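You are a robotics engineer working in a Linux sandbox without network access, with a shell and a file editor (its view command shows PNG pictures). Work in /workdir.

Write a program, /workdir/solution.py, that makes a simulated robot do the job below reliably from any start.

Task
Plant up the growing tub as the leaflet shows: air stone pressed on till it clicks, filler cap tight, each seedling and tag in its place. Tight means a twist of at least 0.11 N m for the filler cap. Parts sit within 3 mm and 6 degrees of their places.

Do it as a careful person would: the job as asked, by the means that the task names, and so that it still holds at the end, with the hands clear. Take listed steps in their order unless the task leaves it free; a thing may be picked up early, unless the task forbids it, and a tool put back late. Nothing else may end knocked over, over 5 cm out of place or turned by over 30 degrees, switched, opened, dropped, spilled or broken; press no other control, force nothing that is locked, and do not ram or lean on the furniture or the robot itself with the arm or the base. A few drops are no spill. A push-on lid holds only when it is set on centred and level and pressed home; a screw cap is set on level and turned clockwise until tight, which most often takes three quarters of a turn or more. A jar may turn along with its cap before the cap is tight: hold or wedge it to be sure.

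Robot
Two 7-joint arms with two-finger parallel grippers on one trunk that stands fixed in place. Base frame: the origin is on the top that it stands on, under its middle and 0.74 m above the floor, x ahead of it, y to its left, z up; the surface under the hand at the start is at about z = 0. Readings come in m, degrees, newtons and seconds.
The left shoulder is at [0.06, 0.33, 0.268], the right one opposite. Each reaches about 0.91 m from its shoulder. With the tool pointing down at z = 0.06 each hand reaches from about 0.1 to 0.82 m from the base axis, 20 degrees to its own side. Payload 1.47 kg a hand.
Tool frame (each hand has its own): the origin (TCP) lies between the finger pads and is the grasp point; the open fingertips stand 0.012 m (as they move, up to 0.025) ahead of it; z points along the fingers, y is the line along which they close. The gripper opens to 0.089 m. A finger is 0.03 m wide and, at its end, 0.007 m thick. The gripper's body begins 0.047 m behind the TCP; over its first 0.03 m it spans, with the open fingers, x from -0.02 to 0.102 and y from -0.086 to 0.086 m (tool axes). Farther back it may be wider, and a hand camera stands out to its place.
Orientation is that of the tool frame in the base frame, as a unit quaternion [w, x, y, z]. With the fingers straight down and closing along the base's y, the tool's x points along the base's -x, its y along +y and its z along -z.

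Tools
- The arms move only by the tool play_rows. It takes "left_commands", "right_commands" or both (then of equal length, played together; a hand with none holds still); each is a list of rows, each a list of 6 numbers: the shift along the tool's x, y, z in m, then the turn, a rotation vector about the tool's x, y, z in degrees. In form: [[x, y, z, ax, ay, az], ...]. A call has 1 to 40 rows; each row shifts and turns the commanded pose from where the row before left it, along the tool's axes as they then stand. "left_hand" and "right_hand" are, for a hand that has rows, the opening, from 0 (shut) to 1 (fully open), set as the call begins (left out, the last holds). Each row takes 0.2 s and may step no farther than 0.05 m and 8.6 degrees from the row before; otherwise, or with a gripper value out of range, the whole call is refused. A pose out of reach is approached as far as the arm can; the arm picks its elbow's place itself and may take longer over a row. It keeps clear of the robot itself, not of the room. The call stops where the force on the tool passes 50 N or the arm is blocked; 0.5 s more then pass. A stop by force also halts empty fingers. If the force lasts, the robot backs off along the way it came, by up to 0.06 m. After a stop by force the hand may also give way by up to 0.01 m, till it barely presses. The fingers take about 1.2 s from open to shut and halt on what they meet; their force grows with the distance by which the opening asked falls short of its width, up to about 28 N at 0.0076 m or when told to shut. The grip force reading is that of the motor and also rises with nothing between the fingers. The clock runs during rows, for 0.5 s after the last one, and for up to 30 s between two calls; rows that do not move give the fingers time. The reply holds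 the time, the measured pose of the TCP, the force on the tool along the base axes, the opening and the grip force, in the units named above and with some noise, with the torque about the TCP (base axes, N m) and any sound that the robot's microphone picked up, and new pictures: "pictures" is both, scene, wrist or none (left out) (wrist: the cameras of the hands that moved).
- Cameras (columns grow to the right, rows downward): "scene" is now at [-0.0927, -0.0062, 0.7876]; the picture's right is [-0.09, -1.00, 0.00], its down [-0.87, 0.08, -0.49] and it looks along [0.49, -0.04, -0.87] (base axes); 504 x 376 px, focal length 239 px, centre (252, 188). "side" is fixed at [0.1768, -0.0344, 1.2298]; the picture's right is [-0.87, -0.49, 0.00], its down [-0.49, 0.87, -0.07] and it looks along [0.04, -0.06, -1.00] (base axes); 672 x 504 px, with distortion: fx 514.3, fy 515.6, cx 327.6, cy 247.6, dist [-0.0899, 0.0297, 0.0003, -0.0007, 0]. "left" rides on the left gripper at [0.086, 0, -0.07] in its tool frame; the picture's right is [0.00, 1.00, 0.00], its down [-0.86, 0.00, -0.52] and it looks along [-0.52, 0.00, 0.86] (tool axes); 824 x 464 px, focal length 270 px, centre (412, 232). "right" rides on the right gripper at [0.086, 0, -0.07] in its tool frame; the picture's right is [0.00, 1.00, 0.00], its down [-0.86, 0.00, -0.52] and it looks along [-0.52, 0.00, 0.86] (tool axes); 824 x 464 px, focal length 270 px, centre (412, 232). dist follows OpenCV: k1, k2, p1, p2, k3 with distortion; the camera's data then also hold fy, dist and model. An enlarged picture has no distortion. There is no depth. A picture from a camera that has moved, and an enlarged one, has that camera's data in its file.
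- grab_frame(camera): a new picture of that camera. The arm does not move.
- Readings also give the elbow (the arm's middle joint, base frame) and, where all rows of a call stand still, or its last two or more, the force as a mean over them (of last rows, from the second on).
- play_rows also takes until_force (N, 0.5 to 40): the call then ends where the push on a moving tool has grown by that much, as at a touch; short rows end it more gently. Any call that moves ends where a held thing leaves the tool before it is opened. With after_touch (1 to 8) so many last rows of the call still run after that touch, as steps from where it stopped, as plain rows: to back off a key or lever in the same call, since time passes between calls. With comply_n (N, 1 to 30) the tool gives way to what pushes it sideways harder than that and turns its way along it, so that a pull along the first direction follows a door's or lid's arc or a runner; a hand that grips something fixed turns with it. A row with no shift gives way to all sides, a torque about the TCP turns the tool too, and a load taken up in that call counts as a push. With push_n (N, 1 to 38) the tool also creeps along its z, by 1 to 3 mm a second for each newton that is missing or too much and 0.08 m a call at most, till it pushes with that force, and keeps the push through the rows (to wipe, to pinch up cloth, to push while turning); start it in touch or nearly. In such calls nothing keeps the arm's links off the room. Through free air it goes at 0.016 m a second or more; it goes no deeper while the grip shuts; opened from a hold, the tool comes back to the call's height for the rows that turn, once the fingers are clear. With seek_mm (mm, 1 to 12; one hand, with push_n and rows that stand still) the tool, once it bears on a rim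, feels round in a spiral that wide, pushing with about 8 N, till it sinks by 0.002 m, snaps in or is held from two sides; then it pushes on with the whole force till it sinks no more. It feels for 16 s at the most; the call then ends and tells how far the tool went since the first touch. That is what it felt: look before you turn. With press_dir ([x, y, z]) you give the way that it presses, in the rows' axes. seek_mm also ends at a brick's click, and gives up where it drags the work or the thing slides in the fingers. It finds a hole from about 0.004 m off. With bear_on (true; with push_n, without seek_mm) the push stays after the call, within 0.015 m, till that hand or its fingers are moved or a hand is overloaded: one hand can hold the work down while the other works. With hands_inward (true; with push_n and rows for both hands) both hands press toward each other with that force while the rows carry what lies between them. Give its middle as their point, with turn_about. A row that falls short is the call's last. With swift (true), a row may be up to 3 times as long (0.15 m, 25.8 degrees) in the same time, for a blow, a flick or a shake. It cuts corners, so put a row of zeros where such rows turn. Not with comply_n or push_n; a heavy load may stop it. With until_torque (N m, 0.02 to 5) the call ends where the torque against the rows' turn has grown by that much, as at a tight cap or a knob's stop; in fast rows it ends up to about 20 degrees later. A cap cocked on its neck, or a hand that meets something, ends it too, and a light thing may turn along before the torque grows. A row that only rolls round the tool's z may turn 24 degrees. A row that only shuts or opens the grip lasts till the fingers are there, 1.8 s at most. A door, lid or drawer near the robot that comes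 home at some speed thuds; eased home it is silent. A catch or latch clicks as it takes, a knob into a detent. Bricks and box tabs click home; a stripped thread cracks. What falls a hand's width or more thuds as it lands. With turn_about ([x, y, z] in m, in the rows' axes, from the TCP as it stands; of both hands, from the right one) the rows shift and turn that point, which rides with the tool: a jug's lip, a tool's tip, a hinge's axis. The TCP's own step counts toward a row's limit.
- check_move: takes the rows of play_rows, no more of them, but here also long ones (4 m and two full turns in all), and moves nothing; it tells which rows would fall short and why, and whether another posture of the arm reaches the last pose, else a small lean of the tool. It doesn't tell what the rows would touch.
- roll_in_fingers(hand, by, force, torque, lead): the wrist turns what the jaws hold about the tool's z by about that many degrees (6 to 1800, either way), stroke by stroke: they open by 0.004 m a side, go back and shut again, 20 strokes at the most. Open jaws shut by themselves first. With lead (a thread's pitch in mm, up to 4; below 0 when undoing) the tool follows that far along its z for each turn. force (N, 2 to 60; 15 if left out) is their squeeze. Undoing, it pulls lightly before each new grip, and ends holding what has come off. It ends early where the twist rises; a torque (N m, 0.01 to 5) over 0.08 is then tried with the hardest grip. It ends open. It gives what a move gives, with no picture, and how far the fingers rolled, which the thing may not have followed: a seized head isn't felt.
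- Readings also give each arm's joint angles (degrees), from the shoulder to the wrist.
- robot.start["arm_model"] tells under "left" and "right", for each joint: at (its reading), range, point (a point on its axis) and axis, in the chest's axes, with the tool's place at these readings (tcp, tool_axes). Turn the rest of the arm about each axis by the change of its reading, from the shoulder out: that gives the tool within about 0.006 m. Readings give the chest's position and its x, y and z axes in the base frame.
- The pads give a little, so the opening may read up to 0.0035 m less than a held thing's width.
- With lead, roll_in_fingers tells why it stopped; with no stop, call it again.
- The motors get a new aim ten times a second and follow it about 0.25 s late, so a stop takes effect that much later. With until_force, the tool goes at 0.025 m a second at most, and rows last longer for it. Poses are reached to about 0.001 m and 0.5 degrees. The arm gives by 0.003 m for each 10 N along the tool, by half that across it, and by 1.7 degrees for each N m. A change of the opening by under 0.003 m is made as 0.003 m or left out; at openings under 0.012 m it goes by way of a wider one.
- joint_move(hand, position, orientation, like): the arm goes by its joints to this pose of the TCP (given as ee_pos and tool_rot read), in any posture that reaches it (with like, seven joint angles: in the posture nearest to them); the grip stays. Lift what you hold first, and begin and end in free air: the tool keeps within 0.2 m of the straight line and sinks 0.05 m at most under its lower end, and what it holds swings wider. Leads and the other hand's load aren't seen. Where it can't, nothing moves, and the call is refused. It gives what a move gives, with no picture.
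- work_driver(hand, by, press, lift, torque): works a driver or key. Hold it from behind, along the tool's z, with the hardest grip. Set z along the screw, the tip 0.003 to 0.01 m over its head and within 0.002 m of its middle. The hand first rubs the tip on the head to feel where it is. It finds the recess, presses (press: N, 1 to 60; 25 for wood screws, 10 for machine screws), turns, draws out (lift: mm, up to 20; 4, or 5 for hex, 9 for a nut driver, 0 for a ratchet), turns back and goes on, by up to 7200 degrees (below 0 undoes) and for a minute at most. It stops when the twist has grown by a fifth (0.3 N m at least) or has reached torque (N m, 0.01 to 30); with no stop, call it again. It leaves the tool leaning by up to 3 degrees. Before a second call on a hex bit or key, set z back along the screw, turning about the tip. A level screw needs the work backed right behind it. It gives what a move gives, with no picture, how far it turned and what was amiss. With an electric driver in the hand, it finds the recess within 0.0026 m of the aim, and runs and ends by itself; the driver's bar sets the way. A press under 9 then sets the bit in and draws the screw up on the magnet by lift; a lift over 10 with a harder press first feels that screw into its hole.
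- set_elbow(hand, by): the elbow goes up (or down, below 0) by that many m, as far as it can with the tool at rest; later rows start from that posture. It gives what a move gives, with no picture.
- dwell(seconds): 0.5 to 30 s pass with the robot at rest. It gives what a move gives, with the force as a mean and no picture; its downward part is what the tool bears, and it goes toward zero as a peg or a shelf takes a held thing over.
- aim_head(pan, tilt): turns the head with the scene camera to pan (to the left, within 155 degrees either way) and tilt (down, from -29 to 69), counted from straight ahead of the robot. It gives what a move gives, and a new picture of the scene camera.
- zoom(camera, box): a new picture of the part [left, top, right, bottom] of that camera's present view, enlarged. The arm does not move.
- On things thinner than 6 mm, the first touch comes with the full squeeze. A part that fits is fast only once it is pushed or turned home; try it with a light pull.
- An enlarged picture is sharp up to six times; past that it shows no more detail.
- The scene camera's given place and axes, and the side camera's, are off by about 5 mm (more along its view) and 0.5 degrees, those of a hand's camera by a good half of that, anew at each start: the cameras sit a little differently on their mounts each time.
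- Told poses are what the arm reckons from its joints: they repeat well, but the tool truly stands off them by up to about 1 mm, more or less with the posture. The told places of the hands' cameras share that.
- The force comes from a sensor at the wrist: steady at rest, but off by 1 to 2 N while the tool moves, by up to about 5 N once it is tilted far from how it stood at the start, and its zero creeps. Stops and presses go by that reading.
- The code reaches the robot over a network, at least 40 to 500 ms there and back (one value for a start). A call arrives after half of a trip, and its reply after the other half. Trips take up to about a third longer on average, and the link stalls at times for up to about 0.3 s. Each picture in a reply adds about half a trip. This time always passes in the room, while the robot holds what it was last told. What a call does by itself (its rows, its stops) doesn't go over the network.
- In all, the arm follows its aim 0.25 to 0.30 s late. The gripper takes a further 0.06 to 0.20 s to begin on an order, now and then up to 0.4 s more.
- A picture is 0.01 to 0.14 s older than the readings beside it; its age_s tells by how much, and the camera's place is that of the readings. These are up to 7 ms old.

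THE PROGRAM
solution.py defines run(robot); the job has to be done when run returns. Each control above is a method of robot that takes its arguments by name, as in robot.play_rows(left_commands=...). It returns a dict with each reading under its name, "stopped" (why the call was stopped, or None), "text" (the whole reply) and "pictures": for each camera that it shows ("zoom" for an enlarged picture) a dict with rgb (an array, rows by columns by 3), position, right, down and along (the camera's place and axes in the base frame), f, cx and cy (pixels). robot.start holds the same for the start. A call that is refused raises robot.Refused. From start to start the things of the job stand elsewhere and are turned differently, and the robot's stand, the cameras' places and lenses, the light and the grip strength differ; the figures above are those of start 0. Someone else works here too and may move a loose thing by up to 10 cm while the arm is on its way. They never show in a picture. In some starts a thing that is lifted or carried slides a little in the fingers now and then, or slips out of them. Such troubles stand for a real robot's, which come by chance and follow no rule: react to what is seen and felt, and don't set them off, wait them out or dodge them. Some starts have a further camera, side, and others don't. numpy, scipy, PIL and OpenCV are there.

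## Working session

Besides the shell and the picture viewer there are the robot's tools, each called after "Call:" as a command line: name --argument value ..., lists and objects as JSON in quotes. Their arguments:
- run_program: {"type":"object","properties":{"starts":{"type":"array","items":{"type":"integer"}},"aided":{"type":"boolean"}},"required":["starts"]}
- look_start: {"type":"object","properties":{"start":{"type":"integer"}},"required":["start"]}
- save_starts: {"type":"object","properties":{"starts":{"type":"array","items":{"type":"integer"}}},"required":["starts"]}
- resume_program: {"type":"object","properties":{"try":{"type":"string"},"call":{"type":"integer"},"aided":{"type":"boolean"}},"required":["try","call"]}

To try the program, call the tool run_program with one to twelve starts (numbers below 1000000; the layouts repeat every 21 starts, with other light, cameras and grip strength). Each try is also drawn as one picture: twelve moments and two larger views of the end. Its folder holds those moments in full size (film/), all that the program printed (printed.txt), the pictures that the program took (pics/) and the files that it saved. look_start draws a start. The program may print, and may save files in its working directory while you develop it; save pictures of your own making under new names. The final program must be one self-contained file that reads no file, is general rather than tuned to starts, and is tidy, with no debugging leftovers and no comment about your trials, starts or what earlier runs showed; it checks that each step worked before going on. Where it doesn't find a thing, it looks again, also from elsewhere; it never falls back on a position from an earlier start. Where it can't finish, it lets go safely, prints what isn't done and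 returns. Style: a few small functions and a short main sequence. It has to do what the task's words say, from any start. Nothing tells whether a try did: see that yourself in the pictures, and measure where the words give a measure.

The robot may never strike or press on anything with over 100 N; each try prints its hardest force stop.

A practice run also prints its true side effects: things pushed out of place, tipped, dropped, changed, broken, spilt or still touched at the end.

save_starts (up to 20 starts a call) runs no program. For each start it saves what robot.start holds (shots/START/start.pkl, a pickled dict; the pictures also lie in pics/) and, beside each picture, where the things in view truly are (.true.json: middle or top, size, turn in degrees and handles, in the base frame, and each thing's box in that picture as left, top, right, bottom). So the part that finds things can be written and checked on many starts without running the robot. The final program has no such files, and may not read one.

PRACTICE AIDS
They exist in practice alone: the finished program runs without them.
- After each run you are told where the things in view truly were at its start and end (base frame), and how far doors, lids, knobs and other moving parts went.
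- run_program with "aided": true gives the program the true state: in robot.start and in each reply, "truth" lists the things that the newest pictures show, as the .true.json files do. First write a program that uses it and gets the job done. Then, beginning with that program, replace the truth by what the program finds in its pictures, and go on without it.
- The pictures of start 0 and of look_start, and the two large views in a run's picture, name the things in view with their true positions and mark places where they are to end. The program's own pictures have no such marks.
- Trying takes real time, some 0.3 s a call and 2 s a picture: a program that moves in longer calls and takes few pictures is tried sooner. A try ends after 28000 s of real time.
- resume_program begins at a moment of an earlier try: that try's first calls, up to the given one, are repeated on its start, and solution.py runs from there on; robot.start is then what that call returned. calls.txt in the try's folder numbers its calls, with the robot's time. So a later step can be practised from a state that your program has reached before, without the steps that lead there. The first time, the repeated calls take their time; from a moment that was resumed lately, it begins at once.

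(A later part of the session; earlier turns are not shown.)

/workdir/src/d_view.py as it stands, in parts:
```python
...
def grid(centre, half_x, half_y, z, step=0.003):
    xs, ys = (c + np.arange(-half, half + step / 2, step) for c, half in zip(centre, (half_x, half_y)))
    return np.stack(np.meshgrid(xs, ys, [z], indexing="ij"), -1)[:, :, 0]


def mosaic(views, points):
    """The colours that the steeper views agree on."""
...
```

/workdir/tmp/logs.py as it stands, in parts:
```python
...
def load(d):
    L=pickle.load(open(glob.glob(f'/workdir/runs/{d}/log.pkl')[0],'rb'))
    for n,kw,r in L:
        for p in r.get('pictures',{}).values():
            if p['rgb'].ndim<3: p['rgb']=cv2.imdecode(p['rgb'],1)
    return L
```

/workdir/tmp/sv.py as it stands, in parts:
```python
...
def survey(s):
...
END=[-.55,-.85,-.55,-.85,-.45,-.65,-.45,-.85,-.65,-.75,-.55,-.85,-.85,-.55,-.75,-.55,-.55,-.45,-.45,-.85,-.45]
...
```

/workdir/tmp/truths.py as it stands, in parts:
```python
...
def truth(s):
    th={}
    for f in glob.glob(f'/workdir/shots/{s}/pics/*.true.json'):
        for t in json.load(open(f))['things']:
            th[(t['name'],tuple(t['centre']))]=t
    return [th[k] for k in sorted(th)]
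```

```bash
cd /workdir && ls . src tmp runs && cat src/a_head.py src/b_kinds.py
```

```text
.:
pics
runs
shots
solution.py
src
start0
tmp

runs:
003_start0
004_start0
005_start5
006_start0
007_start0
008_start0
009_start0
010_start0
011_start0
011_start1
011_start10
011_start11
011_start2
011_start3
011_start4
011_start5
011_start6
011_start7
011_start8
011_start9
012_start12
012_start13
012_start14
012_start15
012_start16
012_start17
012_start18
012_start19
012_start20
012_start5
012_start8

src:
a_head.py
b_kinds.py
c_arm.py
d_view.py

tmp:
a.txt
b.txt
dbg.py
fake.py
fit0.py
g1.py
g2.py
g3.py
kin0.py
lay.py
lib0.py
logs.py
m.png
m2.png
m3.png
mont.py
o1.py
overview.py
par_l.pkl
scenes0.png
scenes1.png
showpkl.py
survey0.py
sv.py
sv2.py
sv3.py
sv4.py
t1.py
t2.py
truths.py
"""Plant up the growing tub: air stone, lid, filler cap, net pots, seedlings and tags.

Lengths are in metres, angles in degrees, and poses are 4 x 4 matrices in the base frame.
"""
import itertools
from dataclasses import dataclass

import cv2
import numpy as np
from scipy.optimize import least_squares
from scipy.spatial.transform import Rotation


class Setback(Exception):
    """A step did not work out as planned."""


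# ---------------------------------------------------------------- geometry

def pose(x=0.0, y=0.0, z=0.0, yaw=0.0, pitch=0.0, roll=0.0):
    T = np.eye(4)
    T[:3, :3] = Rotation.from_euler("ZYX", [yaw, pitch, roll], degrees=True).as_matrix()
    T[:3, 3] = x, y, z
    return T


def moved(T, points):
    return points @ np.swapaxes(T[..., :3, :3], -1, -2) + T[..., None, :3, 3]


def heading(vector):
    return np.degrees(np.arctan2(vector[..., 1], vector[..., 0]))


def wrapped(angle, period=360):
    return (angle + period / 2) % period - period / 2


def apart(A, B):
    """Distance between two poses, seen from above."""
    return np.linalg.norm(A[:2, 3] - B[:2, 3])


def tilt(T):
    return np.degrees(np.arccos(np.clip(T[2, 2], -1, 1)))


def ring(radius, z, x=0.0, y=0.0, count=40):
    a = np.linspace(0, 2 * np.pi, count, endpoint=False)
    return np.c_[x + radius * np.cos(a), y + radius * np.sin(a), np.full(count, z)]


def slab(half_x, half_y, *heights, x=0.0, y=0.0):
    corners = itertools.product((x - half_x, x + half_x), (y - half_y, y + half_y), heights)
    return np.array(list(corners))


def block(T, half_x, half_y, top, radius=0.0, x=0.0, y=0.0):
    """An upright obstacle: a rectangle in the frame T, grown by a radius."""
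    centre = (T @ pose(x, y))[:3, 3]
    return [centre[0], centre[1], np.radians(heading(T[:3, 0])), half_x, half_y, radius, centre[2] + top]


def clearance(centres, radii, blocks):
    """Least distance from each set of spheres to the blocks."""
    x, y, turn, half_x, half_y, radius, top = np.array(blocks, np.float32).T
    c = centres.astype(np.float32)[..., None]
    dx, dy = c[..., 0, :] - x, c[..., 1, :] - y
    u = np.abs(dx * np.cos(turn) + dy * np.sin(turn)) - half_x
    v = np.abs(dy * np.cos(turn) - dx * np.sin(turn)) - half_y
    side = np.hypot(u.clip(0), v.clip(0)) + np.maximum(u, v).clip(None, 0) - radius
    above = c[..., 2, :] - top
    distance = np.hypot(side.clip(0), above.clip(0)) + np.maximum(side, above).clip(None, 0)
    return (distance.min(-1) - radii).min(-1)


# ---------------------------------------------------------------- the parts

@dataclass(eq=False)
class Kind:
    """What is known of a part, in its own frame (origin under its middle).

    mark: how to spot it from above: hue, height, contrast, edge width and (shape, sign, samples).
    outlines: convex bodies, each with the hue in which it stands out.
    solids: the arguments of block() that cover it.
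    """
    name: str
    mark: tuple
    outlines: list
    solids: list
    round: bool = True
    width: float = 0.0
    grip_height: float = 0.0

    @property
    def yaws(self):
        return [0] if self.round else range(-105, -74, 3) if self.name == "leaflet" else range(0, 180, 4)


def turned(*profile):
    return np.vstack([ring(radius, z) for radius, z in profile])


def disc(radius):
    return [(ring(radius, 0), 1, 24)]


CORNERS = list(itertools.product((1, -1), (1, -1)))
HOLES = [(0.066 * i, 0.043 * j) for i, j in CORNERS]
TUB = Kind("tub", ("blue", 0.07, 0.25, 0.015, [(slab(0.147, 0.092, 0), 1, 36)]),
           [(slab(0.145, 0.09, 0, 0.085), "blue"), (turned((0.0112, 0.006), (0.0112, 0.018)), "pale")],
           [(0.145, 0.003, 0.085, 0, 0, y) for y in (-0.087, 0.087)]
           + [(0.003, 0.09, 0.085, 0, x, 0) for x in (-0.142, 0.142)], False)
LID = Kind("lid", ("bright", 0.015, 0.3, 0.007, [(slab(0.145, 0.09, 0), 1, 28)]
                   + [(ring(0.0223, 0, x, y), -1, 4) for x, y in HOLES]),
           [(slab(0.145, 0.09, 0.0135), "bright")] + [(ring(0.0223, 0.0135, x, y), "dark") for x, y in HOLES],
           [(0.145, 0.09, 0.005), (0, 0, 0.04, 0.016)], False, 0.032, 0.02)
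LEAFLET = Kind("leaflet", ("bright", 0.015, 0.2, 0.009, [(slab(0.21, 0.025, 0, y=0.02), 1, 36)]),
               [(np.vstack([slab(0.21, 0, 0.004), slab(0.21, 0, 0.265, y=0.1)]), None)],
               [(0.215, 0.095 - y / 2, z, 0, 0, 0.095 + y / 2) for y, z in
                ((0, 0.05), (0.018, 0.1), (0.036, 0.15), (0.054, 0.2), (0.072, 0.27))], False)
HOLDER = Kind("tag holder", ("bright", 0.015, 0.2, 0.006, [(slab(0.096, 0.02, 0), 1, 32)]),
              [(slab(0.096, 0.02, 0.012), "bright")], [(0.096, 0.02, 0.026)], False)
STONE = Kind("air stone", ("blue", 0.015, 0.4, 0.007, disc(0.0155)), [(turned((0.0145, 0), (0.0145, 0.028)), "blue")],
             [(0, 0, 0.03, 0.015)], True, 0.0285, 0.012)
CAP = Kind("filler cap", ("red", 0.015, 0.6, 0.006, disc(0.02)), [(turned((0.0197, 0), (0.0197, 0.018)), "red")],
           [(0, 0, 0.018, 0.02)], True, 0.0396, 0.005)
POT = Kind("net pot", ("dark", 0.015, 0.6, 0.007, disc(0.026)),
           [(turned((0.0185, 0), (0.026, 0.026), (0.026, 0.036)), "dark")], [(0, 0, 0.036, 0.026)], True, 0.049, 0.027)
GREEN, PURPLE = (Kind(f"{colour} seedling", (colour, 0.07, 0.17, 0.011, disc(0.018)),
                      [(turned((0.0145, 0), (0.0175, 0.042)), "dark")], [(0, 0, 0.078, 0.019)], True, 0.0336, 0.03)
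                 for colour in ("green", "purple"))
```

```bash
cd /workdir && cat src/c_arm.py src/d_view.py
```

```text
# ---------------------------------------------------------------- arms

FULL_GAP = 0.089
CAMERA = np.array([[0, -0.8566, -0.5159, 0.086], [1, 0, 0, 0], [0, -0.5159, 0.8566, -0.07], [0, 0, 0, 1]])
TUCKED = ([-35, 0, 125, 0, 90], [-10, 0, 95, 0, 95])
STILL = [0.0] * 6


def tip_length(gap):
    """How far the fingertips stand ahead of the grasp point."""
    return np.sqrt(0.055 ** 2 - (gap / 2 - 0.01) ** 2) - 0.03


def hand_spheres(gap):
    """Rows of x, y, z and radius that cover the hand, in the tool frame."""
    tip, half = tip_length(gap), gap / 2
    finger = [(x, half + 0.004, tip - 0.004, 0.005) for x in (-0.011, 0, 0.011)]
    finger += [(x, half + 0.007, tip - back, 0.009) for x in (-0.008, 0.008) for back in (0.017, 0.031)]
    finger += [(0, half + 0.008, tip - 0.05, 0.019), (0, half + 0.028, tip - 0.077, 0.026), (0, 0.035, -0.1, 0.042)]
    body = [(0.086, 0, -0.07, 0.027), (0.068, 0, -0.105, 0.03), (0.04, 0, -0.14, 0.035), (0, 0, -0.14, 0.05)]
    return np.array(finger + [(x, -y, z, r) for x, y, z, r in finger] + body)


class Arm:
    """One arm: its kinematics, its latest readings and its basic moves."""

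    def __init__(self, robot, side, readings):
        self.robot, self.side, self.readings = robot, side, readings
        model, chest = robot.start["arm_model"][side], np.array(robot.start["chest position"])
        self.zero, self.limits = np.array(model["at"]), np.array(model["range"])
        self.points = np.array(model["point"]) + chest
        self.axes = np.array(model["axis"]) / np.linalg.norm(model["axis"], axis=1)[:, None]
        self.home = pose(*(model["tcp"] + chest))
        self.home[:3, :3] = Rotation.from_matrix(np.array(model["tool_axes"]).T).as_matrix()
        self.foot = pose(*self.points[0, :2])
        self.inward = -np.sign(self.foot[1, 3])
        self.mount = np.zeros(6)
        self.load = np.zeros((0, 4))

    def read(self, name):
        return np.array(self.readings[f"{self.side}_{name}"], float)

    @property
    def tool(self):
        T = pose(*self.read("ee_pos"))
        T[:3, :3] = Rotation.from_quat(np.roll(self.read("tool_rot"), -1)).as_matrix()
        return T

    def forward(self, Q):
        """Tool poses, joint places and joint axes for rows of joint angles."""
        T, places, axes = np.tile(np.eye(4), (len(Q), 1, 1)), [], []
        for point, axis, angle in zip(self.points, self.axes, np.radians(Q - self.zero).T):
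            places.append(T[:, :3, :3] @ point + T[:, :3, 3])
            axes.append(T[:, :3, :3] @ axis)
            T[:, :3, :3] = T[:, :3, :3] @ Rotation.from_rotvec(angle[:, None] * axis).as_matrix()
            T[:, :3, 3] = places[-1] - T[:, :3, :3] @ point
        return T @ self.home, np.stack(places, 1), np.stack(axes, 1)

    def inverse(self, goals, Q):
        """Joint angles near Q for the goal poses, and whether each is reached."""
        for _ in range(25):
            T, places, axes = self.forward(Q)
            turn = Rotation.from_matrix(goals[:, :3, :3] @ T[:, :3, :3].transpose(0, 2, 1)).as_rotvec()
            error = np.hstack([goals[:, :3, 3] - T[:, :3, 3], 0.3 * turn])
            J = np.concatenate([np.cross(axes, T[:, None, :3, 3] - places), 0.3 * axes], 2)
            damped = J.transpose(0, 2, 1) @ J + 1e-4 * np.eye(6)
            step = np.degrees(J @ np.linalg.solve(damped, error[..., None]))[..., 0]
            step /= np.maximum(1, np.abs(step).max(1) / 20)[:, None]
            Q = np.clip(Q + step, self.limits[:, 0] + 3, self.limits[:, 1] - 3)
        return Q, np.linalg.norm(error, axis=1) < 0.001

    def guess(self, goals, swing):
        """Elbow-up joint angles to start a search from, with the elbow swung aside."""
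        bearing = heading(goals[:, :3, 3] - self.foot[:3, 3])
        Q = np.tile([0.0, -30, -swing, 140, 0, 70, 0], (len(goals), 1))
        Q[:, 0] = self.axes[0, 2] * bearing + swing
        Q[:, 6] = self.axes[0, 2] * wrapped(bearing - heading(goals[:, :3, 0]))
        return Q

    def spheres(self, Q, gap):
        """Spheres that cover the links, then the hand and its load: centres, radii, count of links."""
        T, joints, _ = self.forward(Q)
        chain = [joints[:, 1], joints[:, 2], joints[:, 3], joints[:, 5], moved(T, np.array([[0, 0, -0.25]]))[:, 0],
                 joints[:, 6]]
        links = [(a + (b - a) * share, radius)
                 for a, b, count, radius in zip(chain, chain[1:], (4, 1, 6, 1, 2), (0.075, 0.07, 0.065, 0.06, 0.055))
                 for share in np.arange(count) / count]
        hand = np.vstack([hand_spheres(gap), self.load])
        centres = np.concatenate([np.stack([c for c, _ in links], 1), moved(T, hand[:, :3])], 1)
        return centres, np.r_[[r for _, r in links], hand[:, 3]], len(links)

    def call(self, control, **arguments):
        reply = getattr(self.robot, control)(**arguments)
        self.readings.update(reply)
        return reply

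    def play(self, rows, gap=None, **options):
        if gap is not None:
            options[f"{self.side}_hand"] = float(np.clip(gap / FULL_GAP, 0, 1))
        return self.call("play_rows", **{f"{self.side}_commands": rows}, **options)

    def slide(self, goal, step=0.04, **options):
        """Move the tool on a straight line."""
        start = self.tool
        shift = goal[:3, 3] - start[:3, 3]
        turn = Rotation.from_matrix(start[:3, :3].T @ goal[:3, :3]).as_rotvec(degrees=True)
        count = int(np.clip(np.ceil(max(np.linalg.norm(shift) / step, np.linalg.norm(turn) / 8)), 1, 39))
        frames = start[:3, :3] @ Rotation.from_rotvec(np.outer(np.arange(count), turn / count), True).as_matrix()
        rows = [[*map(float, R.T @ shift / count), *map(float, turn / count)] for R in frames]
        return self.play(rows + [STILL], **options)

    def swing(self, q):
        """Move by the joints to a posture."""
        T = self.forward(q[None])[0][0]
        quaternion = np.roll(Rotation.from_matrix(T[:3, :3]).as_quat(), 1)
        reply = self.call("joint_move", hand=self.side, position=T[:3, 3].tolist(),
                          orientation=quaternion.tolist(), like=q.tolist())
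        if reply["stopped"]:
            raise Setback(f"the {self.side} arm was stopped on its way")


# ---------------------------------------------------------------- pictures

class View:
    """One picture of a hand camera, and how far away the robot itself blocks each pixel."""

    def __init__(self, arm, picture, spheres):
        self.arm, self.tool = arm, arm.tool
        self.told = pose(*picture["position"])
        self.told[:3, :3] = np.array([picture["right"], picture["down"], picture["along"]]).T
        self.focal, self.centre = picture["f"], np.array([picture["cx"], picture["cy"]]) - 0.5
        height, width = picture["rgb"].shape[:2]
        pixels = np.stack(np.meshgrid(np.arange(1.5, width, 4), np.arange(1.5, height, 4)), -1)
        rays = np.dstack([(pixels - self.centre) / self.focal, np.ones(pixels.shape[:2])])
        centres = moved(np.linalg.inv(self.camera()), spheres[:, :3])
        along = rays / np.linalg.norm(rays, axis=2, keepdims=True) @ centres.T
        pierced = ((centres ** 2).sum(1) - along ** 2 < (spheres[:, 3] + 0.002) ** 2) & (along > 0)
        cover = cv2.resize(np.where(pierced, along, 9).min(2), (width, height), interpolation=cv2.INTER_NEAREST)
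        rgb = cv2.GaussianBlur(picture["rgb"].astype(np.float32), (0, 0), 0.8)
        self.layers = np.dstack([np.log(rgb + 8), cover]).astype(np.float32)

    def camera(self, mount=None):
        return self.told @ pose(*(self.arm.mount if mount is None else mount))

    def project(self, points, mount=None):
        camera = self.camera(mount)
        local = (points - camera[:3, 3]) @ camera[:3, :3]
        return local[..., :2] / local[..., 2:].clip(1e-3) * self.focal + self.centre

    def colours(self, points, nudge=0.0):
        """Log colours, relative to the bench's grey, for a 2-D array of points; NaN where unseen."""
        u, v = np.moveaxis(self.project(points) + nudge, -1, 0).astype(np.float32)
        seen = cv2.remap(self.layers, u, v, cv2.INTER_LINEAR, borderValue=(np.nan,) * 4)
        open_view = seen[..., 3] > np.linalg.norm(points - self.told[:3, 3], axis=-1) - 0.04
        return np.where(open_view[..., None], seen[..., :3] - self.arm.grey, np.nan)


HUES = {
    "bright": lambda r, g, b: (r + g + b) / 3,
    "dark": lambda r, g, b: -(r + g + b) / 3,
    "blue": lambda r, g, b: b - r,
    "pale": lambda r, g, b: r + g - b,
    "red": lambda r, g, b: r - np.maximum(g, b),
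    "green": lambda r, g, b: g - np.maximum(r, b),
    "purple": lambda r, g, b: np.minimum(r, b) - g,
}


def hue(name, colours):
    return HUES[name](*np.moveaxis(colours, -1, 0))


def grid(centre, half_x, half_y, z, step=0.003):
    xs, ys = (c + np.arange(-half, half + step / 2, step) for c, half in zip(centre, (half_x, half_y)))
    return np.stack(np.meshgrid(xs, ys, [z], indexing="ij"), -1)[:, :, 0]


def mosaic(views, points):
    """The colours that the steeper views agree on."""
    layers = []
    for view in views:
        ray = points - view.told[:3, 3]
        steep = np.hypot(ray[..., 0], ray[..., 1]) < -1.2 * ray[..., 2]
        layers.append(np.where(steep[..., None], view.colours(points), np.nan))
    layers = np.sort(layers, axis=0)
    count = np.isfinite(layers).sum(0, keepdims=True)
    return sum(np.take_along_axis(layers, i.clip(0), 0)[0] for i in ((count - 1) // 2, count // 2)) / 2


def silhouette(points, eye, count):
    """Points spread along the outline of a convex body as seen from above, and their tangents."""
    flat = (points[:, :2] - eye[:2]) / (eye[2] - points[:, 2:])
    corners = points[cv2.convexHull(flat.astype(np.float32), returnPoints=False)[:, 0]]
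    sides = np.roll(corners, -1, 0) - corners
    lengths = np.linalg.norm(sides, axis=1)
    way = (np.arange(count) + 0.5) / count * lengths.sum()
    side = np.searchsorted(np.cumsum(lengths), way)
    tangents = sides[side] / lengths[side, None]
    return corners[side] + tangents * (way - (np.cumsum(lengths) - lengths)[side])[:, None], tangents


def candidates(kind, colours, points):
    """Poses at which the kind's outline shows in a mosaic, best first, with their scores."""
    step = points[1, 0, 0] - points[0, 0, 0]
    name, _, contrast, width, shapes = kind.mark
    image = np.pad(hue(name, colours).astype(np.float32) / contrast, 90, constant_values=np.nan)
    rows, columns = points.shape[:2]

    def shifted(offset):
        i, j = np.rint(offset / step).astype(int) + 90
        return image[i:i + rows, j:j + columns]

    best, best_yaw = np.full((rows, columns), -1.0), np.zeros((rows, columns))
    for yaw in kind.yaws:
        total, seen, count = np.zeros((rows, columns), np.float32), np.zeros((rows, columns), np.float32), 0
        for shape, sign, samples in shapes:
            places, tangents = silhouette(moved(pose(yaw=yaw), shape), np.array([0, 0, 99]), samples)
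            for place, outward in zip(places[:, :2], sign * width * tangents[:, 1::-1] * [1, -1]):
                step_up = np.clip(shifted(place - outward) - shifted(place + outward), -1, 1)
                known = np.isfinite(step_up)
                total += np.where(known, step_up, 0)
                seen += known
                count += 1
        score = total / np.maximum(seen, 0.7 * count)
        best_yaw[score > best] = yaw
        best = np.maximum(best, score)
    best = cv2.GaussianBlur(best, (0, 0), 0.7)
    peaks = np.argwhere((best >= cv2.dilate(best, np.ones((11, 11)))) & (best > 0.25))
    found = [(best[i, j], pose(*points[i, j, :2], 0, best_yaw[i, j])) for i, j in peaks]
    return sorted(found, key=lambda entry: -entry[0])


def edges(view, body, name, reach):
    """Find the edges near a body's outline: outline points, pixels found, normals, pixel size."""
    points, tangents = silhouette(body, view.camera()[:3, 3], 120)
    pixel = np.linalg.norm(points - view.told[:3, 3], axis=1).min() / view.focal
    pixels = view.project(points)
    normals = (view.project(points + 1e-4 * tangents) - pixels)[:, ::-1] * [-1, 1]
    normals /= np.linalg.norm(normals, axis=1, keepdims=True) + 1e-12
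    span = np.clip(np.ceil(reach / pixel), 2, 60)
    offsets = np.arange(-span - 1.5, span + 1.6, 0.5)
    colours = view.colours(points[:, None], offsets[:, None] * normals[:, None])
    if name is None:
        slope = np.linalg.norm(colours[:, :-6] - colours[:, 6:], axis=2)
    else:
        slope = hue(name, colours[:, :-6]) - hue(name, colours[:, 6:])
    seen = np.isfinite(slope).all(1)
    slope = slope[seen]
    peak = (slope * (1 - 0.3 * (offsets[3:-3] / span) ** 2)).argmax(1).clip(1, len(offsets) - 8)
    before, at, after = (slope[np.arange(len(slope)), peak + i] for i in (-1, 0, 1))
    shift = offsets[peak + 3] + 0.25 * np.clip((after - before) / np.maximum(2 * at - before - after, 1e-6), -2, 2)
    shift[at < 0.04] = 99
    return points[seen], pixels[seen] + shift[:, None] * normals[seen], normals[seen], pixel


def fit(views, outlines, T, spread, reach=0.008, calibrate=None):
    """Adjust a pose, within its spread, until the outlines lie on the pictures' edges.

    Returns the pose and the share of the outlines that was found.
    With calibrate, the mount of that arm's camera is adjusted as well.
    """
    scale = np.r_[spread, [0.003] * 3 + [0.4] * 3 if calibrate else [0] * 6]
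    free, first, x = scale > 0, T, np.zeros(12)
    for reach in reach * np.array([1, 0.6, 0.3, 0.15, 0.1]):
        found = [(view, *edges(view, moved(T, body), name, reach)) for view in views for body, name in outlines]
        found = [(view, moved(np.linalg.inv(T), points), pixels, normals, max(1, 0.0003 / pixel, reach / pixel / 4))
                 for view, points, pixels, normals, pixel in found]

        def misfit(values):
            x[free] = values * scale[free]
            return np.concatenate([((view.project(moved(first @ pose(*x[:6]), points), x[6:] if calibrate else None)
                                     - pixels) * normals).sum(1) / unit
                                   for view, points, pixels, normals, unit in found])

        def cost(values):
            error = misfit(values)
            return np.r_[np.sign(error) * np.sqrt(np.log1p(error ** 2)), values]

        error = misfit(least_squares(cost, x[free] / scale[free], max_nfev=12).x)
        T = first @ pose(*x[:6])
        if calibrate:
            calibrate.mount = x[6:].copy()
    return T, (np.abs(error) < 1.5).sum() / max(len(error), 30)
```

```bash
cd /workdir && cat tmp/survey0.py tmp/dbg.py tmp/logs.py tmp/sv.py tmp/sv4.py tmp/fake.py
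```

```text
def bench_end(v):
    ys=np.arange(-1.0,-0.35,.004)
    P=np.stack(np.meshgrid(np.arange(.3,.7,.004),ys,[0],indexing='ij'),-1)[:,:,0]
    d=P-v['position']; zz=d@v['along']
    u=(v['cx']-.5+v['f']*(d@v['right'])/zz).astype('f'); w=(v['cy']-.5+v['f']*(d@v['down'])/zz).astype('f')
    im=cv2.remap(v['rgb'].astype('f'),u,w,1,borderValue=(np.nan,)*3)
    w=np.log((im[...,0]+8)/(im[...,2]+8)); w[im.max(2)<25]=np.nan
    return ys[np.nan_to_num(np.clip(w[:,:-4]-w[:,4:],-.25,.25)).mean(0).argmax()+2]

class Room:
    def __init__(self, robot):
        readings = dict(robot.start)
        self.arms = [Arm(robot, side, readings) for side in ("left", "right")]
        self.end = bench_end(robot.start['pictures']['right'])
    def blocks(self):
        return [block(pose(0, self.end - 0.565), 2, 0.5, 2), block(pose(0.2, self.end - 0.135), 0.07, 0.1, 2), block(pose(-0.06), 0.05, 0, 1, 0.05), block(pose(.6,0),.1,1,.27), block(pose(),2,2,.15)]
    def margin(self, arm, Q, gap):
        centres, radii, links = arm.spheres(Q, gap)
        other = next(a for a in self.arms if a is not arm)
        theirs, their_radii, _ = other.spheres(other.read("joint angles")[None], FULL_GAP)
        between = np.linalg.norm(centres[:, :, None] - theirs[0], axis=-1) - their_radii - radii[:, None]
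        own = clearance(centres[:, links:], radii[links:], [block(arm.foot, 0, 0, 0.34, 0.07)])
        return np.minimum.reduce([clearance(centres, radii, self.blocks()), between.min((1, 2)), own])
    def travel(self, arm, goal):
        start = arm.read("joint angles")
        vias = [np.r_[a[0], tuck, b[6]] for tuck in TUCKED for a in (start, goal) for b in (start, goal)]
        routes = [[goal]] + [[v, goal] for v in vias] + [[u, v, goal] for u in vias for v in vias if u is not v]
        def slack(route):
            Q = np.vstack([np.linspace(a, b, 24) for a, b in zip([start] + route, route)])
            return self.margin(arm, Q, arm.read("finger_gap"))
        ends = self.margin(arm, np.array([start, goal]), arm.read("finger_gap")).min()
        for route in routes:
            if slack(route).min() > min(ends, 0.01) - 0.004:
                pass
                for q in route: arm.swing(q)
                return
        raise Setback("no free way")
    def lookouts(self, arm, bearings):
        out = []
        for b in bearings:
            goals = np.array([arm.foot @ pose(yaw=b * arm.inward) @ pose(r, 0, 0.43, 0, -lean, 180) for r, lean in ((0.38, 20), (0.42, 10), (0.46, 0))])
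            Q, ok = arm.inverse(goals, arm.guess(goals, 0))
            out += list(Q[ok & (self.margin(arm, Q, FULL_GAP) > 0.01)][:1])
        return out
    def park(self, arm):
        self.travel(arm, self.lookouts(arm, range(-50, 30, 10))[0])

def run(robot):
    room = Room(robot); left, right = room.arms
    for arm in room.arms:
        T = arm.tool; T[1:3, 3] = np.maximum(T[1:3, 3], [room.end + 0.1, 0.38]); arm.slide(T)
    room.park(left)
    for arm in (right, left):
        for q in room.lookouts(arm, (60, 35, 10, -20)):
            room.travel(arm, q); arm.call('grab_frame', camera=arm.side)
        room.park(arm); arm.call('grab_frame', camera=arm.side)


# ---- test harness
import pickle, time, traceback
LOG = []
class Rec:
    def __init__(s, robot):
        s.r = robot; s.start = robot.start; s.Refused = robot.Refused
        if 'arm_model' not in s.start: s.start = dict(START, **s.start)
        LOG.append(('start', {}, robot.start)); s.truth = robot.start.get('truth')
    def __getattr__(s, name):
        def f(**kw):
            try: r = getattr(s.r, name)(**kw)
            except s.r.Refused as e:
                print('   REFUSED', name, e); raise
            q = dict(r)
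            q['pictures'] = {k: dict(p, rgb=cv2.imencode('.jpg', p['rgb'], [1, 95, cv2.IMWRITE_JPEG_SAMPLING_FACTOR, cv2.IMWRITE_JPEG_SAMPLING_FACTOR_444])[1]) for k, p in r.get('pictures', {}).items()}
            LOG.append((name, kw, q)); s.truth = r.get('truth', s.truth)
            extra = [l for l in r.get('text', '').split('\n') if 'heard' in l or 'reach' in l or 'left the' in l]
            if r.get('stopped') or extra: print('     [%d] t=%s' % (len(LOG) - 1, r.get('t')), name, str(r.get('stopped'))[:110], extra)
            return r
        return f
_run = run
def run(robot):
    try: _run(Rec(robot))
    except Exception: traceback.print_exc(); print(traceback.format_exc())
    finally: pickle.dump(LOG, open('log.pkl', 'wb'))
import pickle, cv2, numpy as np, glob
def load(d):
    L=pickle.load(open(glob.glob(f'/workdir/runs/{d}/log.pkl')[0],'rb'))
    for n,kw,r in L:
        for p in r.get('pictures',{}).values():
            if p['rgb'].ndim<3: p['rgb']=cv2.imdecode(p['rgb'],1)
    return L
import sys,types,glob,warnings,time; sys.path.insert(0,'/workdir/tmp')
from logs import *; from truths import truth; from PIL import Image
for f in ('a_head','b_kinds','c_arm','d_view'): exec(open(f'/workdir/src/{f}.py').read())
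def robot_spheres(arms,own):
    out=[]
    for a in arms:
        c,r,n=a.spheres(a.read('joint angles')[None],a.read('finger_gap')); s=np.c_[c[0],r]
        if a is own: s=s[n:-4]
        out+=[s,[[*a.foot[:2,3],z,0.05] for z in (0.03,0.08,0.13,0.18,0.23)]]
    return np.vstack(out)
def survey(s):
    L=load(sorted(glob.glob(f'/workdir/runs/01[12]_start{s}'))[-1].split('/')[-1]); st=L[0][2]; rd=dict(st)
    arms=[Arm(types.SimpleNamespace(start=st),h,rd) for h in('left','right')]; V=[]
    for a in arms: a.grey=np.zeros(3)
    for n,kw,r in L:
        rd.update(r)
        for a in arms:
            if a.side in r.get('pictures',{}): V.append(View(a,r['pictures'][a.side],robot_spheres(arms,a)))
    for a in arms:
        c=np.concatenate([v.colours(grid((.25,a.foot[1,3]*.3),.2,.33,0,.01)).reshape(-1,3) for v in V if v.arm is a]); a.grey=np.nanmedian(c,0)
    tr={}
    for n,kw,r in L:
        for t in r.get('truth',[]): tr[(t['name'],tuple(np.round(t['centre'],2)))]=t
    return arms,V,list(tr.values())
END=[-.55,-.85,-.55,-.85,-.45,-.65,-.45,-.85,-.65,-.75,-.55,-.85,-.85,-.55,-.75,-.55,-.55,-.45,-.45,-.85,-.45]
NAMES={'tub':'growing tub','lid':'tub lid','green seedling':'green basil seedling','purple seedling':'purple basil seedling'}
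def draw(views,items,fn='/workdir/tmp/m.png',sc=.5,cols=4):
    ims=[]
    for v in views:
        im=(np.exp(v.layers[...,:3])-8).clip(0,255).astype(np.uint8); im[v.layers[...,3]<9]//=2; im=np.ascontiguousarray(im)
        for outl,T in items:
            for body,name in outl:
                P,_=silhouette(moved(T,body),v.camera()[:3,3],200); uv=v.project(P)
                for q in uv[np.abs(uv).max(1)<3000]: cv2.circle(im,(int(round(q[0])),int(round(q[1]))),1,(0,255,0),-1)
        ims.append(cv2.resize(im,None,fx=sc,fy=sc,interpolation=cv2.INTER_AREA))
    while len(ims)%cols: ims.append(ims[0]*0)
    Image.fromarray(np.vstack([np.hstack(ims[i:i+cols]) for i in range(0,len(ims),cols)])).save(fn)
from sv import *
for s in map(int,sys.argv[1:]):
    t0=time.time(); arms,V,tr=survey(s); e=END[s]
    P={z:grid((.32,e+.58),.39,.6,z) for z in (.015,.07)}; M={z:mosaic(V,P[z]) for z in P}; out=f'{s:2d}'
    for k in (TUB,LID,HOLDER,LEAFLET,STONE,CAP,GREEN,PURPLE,POT):
        C=candidates(k,M[k.mark[1]],P[k.mark[1]])
        X=[np.array(t['centre'][:2]) for t in tr if t['name']==NAMES.get(k.name,k.name)]
        if k is HOLDER: X=[np.mean([t['centre'][:2] for t in tr if t['name'].endswith(' tag')],0)]
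        if k is LEAFLET: out+=f' | leaf '+str([(round(float(sc),2),round(float(T[0,3]),3),round(float(T[1,3]-e),3),int(heading(T[:3,0]))) for sc,T in C[:2]]); continue
        d=lambda T:min(np.linalg.norm(T[:2,3]-x) for x in X)
        good=[max([(sc,d(T)) for sc,T in C if np.linalg.norm(T[:2,3]-x)<.02] or [(0,0)]) for x in X]
        if k is POT:
            lid=[t for t in tr if t['name']=='tub lid'][0]; C=[c for c in C if np.linalg.norm(c[1][:2,3]-lid['centre'][:2])>.1]
        bad=max([sc for sc,T in C if d(T)>.03] or [0])
        out+=f' | {k.name[:5]} {min(g[0] for g in good):.2f}/{bad:.2f} {1000*max(g[1] for g in good):2.0f}'
    print(out,round(time.time()-t0,1),flush=True)
import pickle, numpy as np
from scipy.spatial.transform import Rotation
class Fake:
    """kinematic stand-in, no pictures"""
    class Refused(Exception): pass
    def __init__(s, n, Arm):
        s.start=pickle.load(open(f'/workdir/shots/{n}/start.pkl','rb')); s.r=dict(s.start); s.r['pictures']={}
        s.arm={h:Arm(s,h,s.r) for h in('left','right')}; s.n=0
    def set(s,h,q):
        T=s.arm[h].forward(np.array(q,float)[None])[0][0]
        s.r[h+'_joint angles']=list(q); s.r[h+'_ee_pos']=list(T[:3,3]); s.r[h+'_tool_rot']=list(np.roll(Rotation.from_matrix(T[:3,:3]).as_quat(),1)); s.n+=1
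        return dict(s.r)
    def joint_move(s,hand,position,orientation,like): return s.set(hand,like)
    def grab_frame(s,camera): return dict(s.r)
    def play_rows(s,**kw):
        for h in('left','right'):
            if h+'_hand' in kw: s.r[h+'_finger_gap']=kw[h+'_hand']*.089
            if h+'_commands' in kw:
                a=s.arm[h]; T=a.tool; q=a.read('joint angles')
                for row in kw[h+'_commands']:
                    D=np.eye(4); D[:3,3]=row[:3]; D[:3,:3]=Rotation.from_rotvec(row[3:],True).as_matrix(); T=T@D
                q,ok=a.inverse(T[None],q[None])
                if not ok[0]: print('FAKE: short',h,T[:3,3])
                s.set(h,q[0])
        return dict(s.r)
```

```bash
cd /workdir && ls start0/pics runs/011_start3 runs/011_start3/pics runs/011_start3/film shots/3 shots/3/pics; cat tmp/truths.py; cat tmp/sv3.py | head -30; python3 -c "
import json;d=json.load(open('shots/3/pics/000_scene.true.json'));print(json.dumps(d)[:2500])"
```

```text
runs/011_start3:
calls.txt
film
film.png
log.pkl
pics
printed.txt
solution.py

runs/011_start3/film:
00_0s.png
01_7s.png
02_7s.png
03_14s.png
04_14s.png
05_21s.png
06_21s.png
07_26s.png
08_26s.png
09_32s.png
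10_32s.png
11_34s.png

runs/011_start3/pics:
000_left.json
000_left.png
000_right.json
000_right.png
000_scene.json
000_scene.png
000_side.json
000_side.png
006_right.json
006_right.png
009_right.json
009_right.png
011_right.json
011_right.png
013_right.json
013_right.png
016_right.json
016_right.png
018_left.json
018_left.png
021_left.json
021_left.png
023_left.json
023_left.png
025_left.json
025_left.png
028_left.json
028_left.png

shots/3:
pics
start.pkl

shots/3/pics:
000_left.json
000_left.png
000_left.true.json
000_right.json
000_right.png
000_right.true.json
000_scene.json
000_scene.png
000_scene.true.json
000_side.json
000_side.png
000_side.true.json

start0/pics:
000_left.json
000_left.png
000_right.json
000_right.png
000_scene.json
000_scene.png
000_side.json
000_side.png
import pickle, json, glob, numpy as np
def truth(s):
    th={}
    for f in glob.glob(f'/workdir/shots/{s}/pics/*.true.json'):
        for t in json.load(open(f))['things']:
            th[(t['name'],tuple(t['centre']))]=t
    return [th[k] for k in sorted(th)]
from sv import *
def mosaic(V,P):
    C=[]
    for v in V:
        c=v.colours(P); d=P-v.told[:3,3]; c[np.hypot(d[...,0],d[...,1])>-1.0*d[...,2]]=np.nan; C.append(c)
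    return np.nanmedian(C,0)
Z={'filler cap':(.012,.01),'air stone':(.02,.007),'net pot':(.025,.018),'green basil seedling':(.066,.008),'purple basil seedling':(.066,.008),'growing tub':(.01,.06),'tub lid':(.014,.04),'experiment tag':(.065,.002),'control tag':(.065,.002)}
R={}; ims=[]
for s in range(21):
    arms,V,tr=survey(s)
    for t in tr:
        if t['name'] in Z:
            z,h=Z[t['name']]; M=mosaic(V,grid(t['centre'][:2],h,h,z,h/4)).reshape(-1,3); R.setdefault(t['name'],[]).append(np.nanmedian(np.c_[M.mean(1),M[:,0]-M[:,1],M[:,2]-M[:,1]],0))
    if s<12:
        for t in tr:
            if 'seedling' in t['name']: ims.append(mosaic(V,grid(t['centre'][:2],.04,.04,.066,.001)))
        c=np.mean([t['centre'][:2] for t in tr if 'tag' in t['name']],0)
        ims.append(cv2.resize(mosaic(V,grid(c,.1,.1,.065,.002)),(81,81)))
        ims.append(cv2.resize(mosaic(V,grid(c,.1,.1,.012,.002)),(81,81)))
for k,v in R.items(): print(k,'lum,r-g,b-g  min',np.nanmin(v,0).round(2),'med',np.nanmedian(v,0).round(2),'max',np.nanmax(v,0).round(2))
ims=[(np.nan_to_num(np.exp(M))*140).clip(0,255).astype(np.uint8)[:80,:80] for M in ims]
Image.fromarray(cv2.resize(np.vstack([np.hstack(ims[i:i+12]) for i in range(0,72,12)]),None,fx=1.5,fy=1.5)).save('m.png')
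{"time_s": 0.0, "things": [{"name": "growing tub", "centre": [0.312, -0.239, 0.043], "size": [0.29, 0.196, 0.085], "yaw": 176.0, "tilt": 0, "foot_top_z": [0.0, 0.085], "box": [227, 173, 308, 289]}, {"name": "tub lid", "centre": [0.391, 0.065, 0.02], "size": [0.29, 0.18, 0.04], "yaw": -93.0, "tilt": 0, "foot_top_z": [0.0, 0.04], "box": [326, 231, 446, 306]}, {"name": "net pot", "centre": [0.523, -0.737, 0.018], "size": [0.052, 0.049, 0.036], "yaw": 129.0, "tilt": 0, "foot_top_z": [0.0, 0.036], "box": [48, 284, 71, 306]}, {"name": "green basil seedling", "centre": [0.192, -0.682, 0.039], "size": [0.035, 0.035, 0.078], "yaw": -75.0, "tilt": 0, "foot_top_z": [0.0, 0.078], "box": [105, 171, 123, 196]}, {"name": "control tag", "centre": [0.413, -0.672, 0.046], "size": [0.03, 0.002, 0.068], "yaw": -61.0, "tilt": 0, "foot_top_z": [0.012, 0.08], "box": [87, 244, 102, 258]}, {"name": "net pot", "centre": [0.032, -0.566, 0.018], "size": [0.052, 0.049, 0.036], "yaw": -82.0, "tilt": 0, "foot_top_z": [0.0, 0.036], "box": [156, 139, 174, 157]}, {"name": "green basil seedling", "centre": [0.288, -0.605, 0.039], "size": [0.035, 0.035, 0.078], "yaw": -164.0, "tilt": 0, "foot_top_z": [0.0, 0.078], "box": [123, 203, 142, 226]}, {"name": "experiment tag", "centre": [0.366, -0.588, 0.046], "size": [0.03, 0.002, 0.068], "yaw": -61.0, "tilt": 0, "foot_top_z": [0.012, 0.08], "box": [124, 229, 138, 244]}, {"name": "net pot", "centre": [0.369, -0.445, 0.018], "size": [0.052, 0.049, 0.036], "yaw": 76.0, "tilt": 0, "foot_top_z": [0.0, 0.036], "box": [177, 236, 198, 256]}, {"name": "purple basil seedling", "centre": [0.568, -0.572, 0.039], "size": [0.035, 0.035, 0.078], "yaw": -143.0, "tilt": 0, "foot_top_z": [0.0, 0.078], "box": [109, 305, 129, 322]}, {"name": "control tag", "centre": [0.389, -0.63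, 0.046], "size": [0.03, 0.002, 0.068], "yaw": -61.0, "tilt": 0, "foot_top_z": [0.012, 0.08], "box": [105, 237, 120, 251]}, {"name": "net pot", "centre": [0.062, -0.779, 0.018], "size": [0.052, 0.049, 0.036], "yaw": -116.0, "tilt": 0, "foot_top_z": [0.0, 0.036], "box": [85, 143, 104, 161]}, {"name": "purple basil seedling", "centre": [0.262, -0.388, 0.039], "size": [0.035, 0.035, 0.078], "yaw": -135.0, "tilt": 0, "foot_top_z": [0.0, 0.078], "box": [207, 198, 220, 221]}, {"name": "experiment tag", "centre": [0.436, -0.714, 0.046], "size": [0.03, 0.002, 0.068], "yaw": -61.0, "tilt": 0, "foot_top_z": [0.012, 0.08], "box": [67, 252, 83, 265]}, {"name": "air stone", "centre": [0.229, -0.004, 0.01
```

View /workdir/start0/pics/000_side.png

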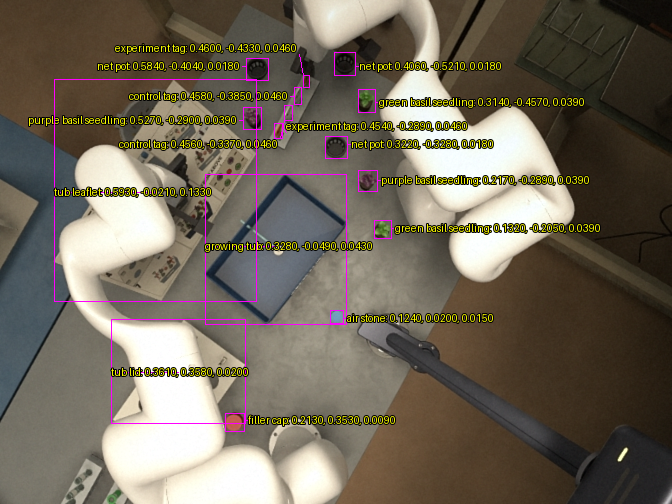

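```bash
cd /workdir/tmp && cat > sv5.py <<'E'
from sv import *
ims=[]
for s in map(int,sys.argv[1:]):
    arms,V,tr=survey(s); e=END[s]
    P=grid((.34,e+.58),.41,.6,.015,.002); M=mosaic(V,P)
    im=(np.nan_to_num(np.exp(M))*110).clip(0,255).astype(np.uint8)[::-1,::-1]; ims.append(im)
    lf=[t for t in truth(s) if t['name']=='tub leaflet'][0]; print(s,lf['centre'],lf['size'],lf['yaw'],e)
Image.fromarray(np.vstack([np.hstack(ims[i:i+2]) for i in range(0,len(ims),2)])).save('m.png')
E
python3 sv5.py 3 8 11 16 17 19
```

```text
Traceback (most recent call last):
  File "/workdir/tmp/sv5.py", line 7, in <module>
    lf=[t for t in truth(s) if t['name']=='tub leaflet'][0]; print(s,lf['centre'],lf['size'],lf['yaw'],e)
       ~~~~~~~~~~~~~~~~~~~~~~~~~~~~~~~~~~~~~~~~~~~~~~~~~^^^
IndexError: list index out of range
```

View /workdir/tmp/m.png

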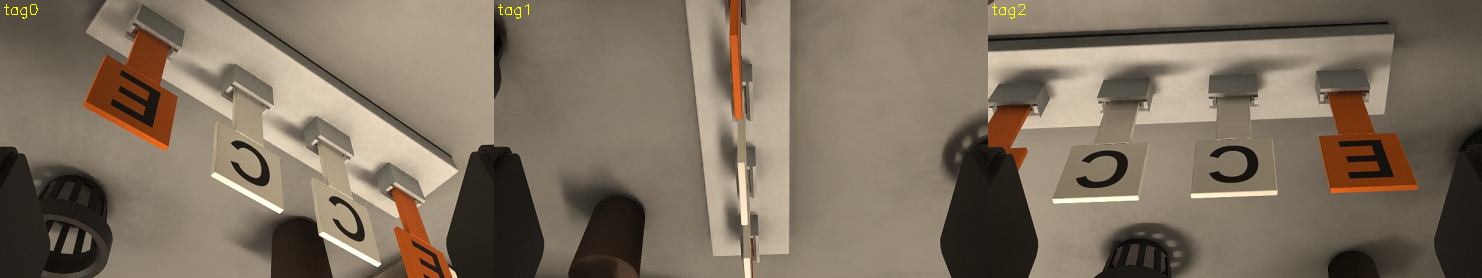

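```bash
cd /workdir/tmp && sed -i "s/lf=\[t for t in truth(s) if t\['name'\]=='tub leaflet'\]\[0\]; print.*/print(s,e,[(t['centre'],t['size'],t['yaw']) for t in tr if 'leaflet' in t['name']])/" sv5.py && python3 sv5.py 3 8 11 16 17 19
```

```text
3 -0.85 []
8 -0.65 []
11 -0.85 []
16 -0.55 []
17 -0.45 []
19 -0.85 []
```

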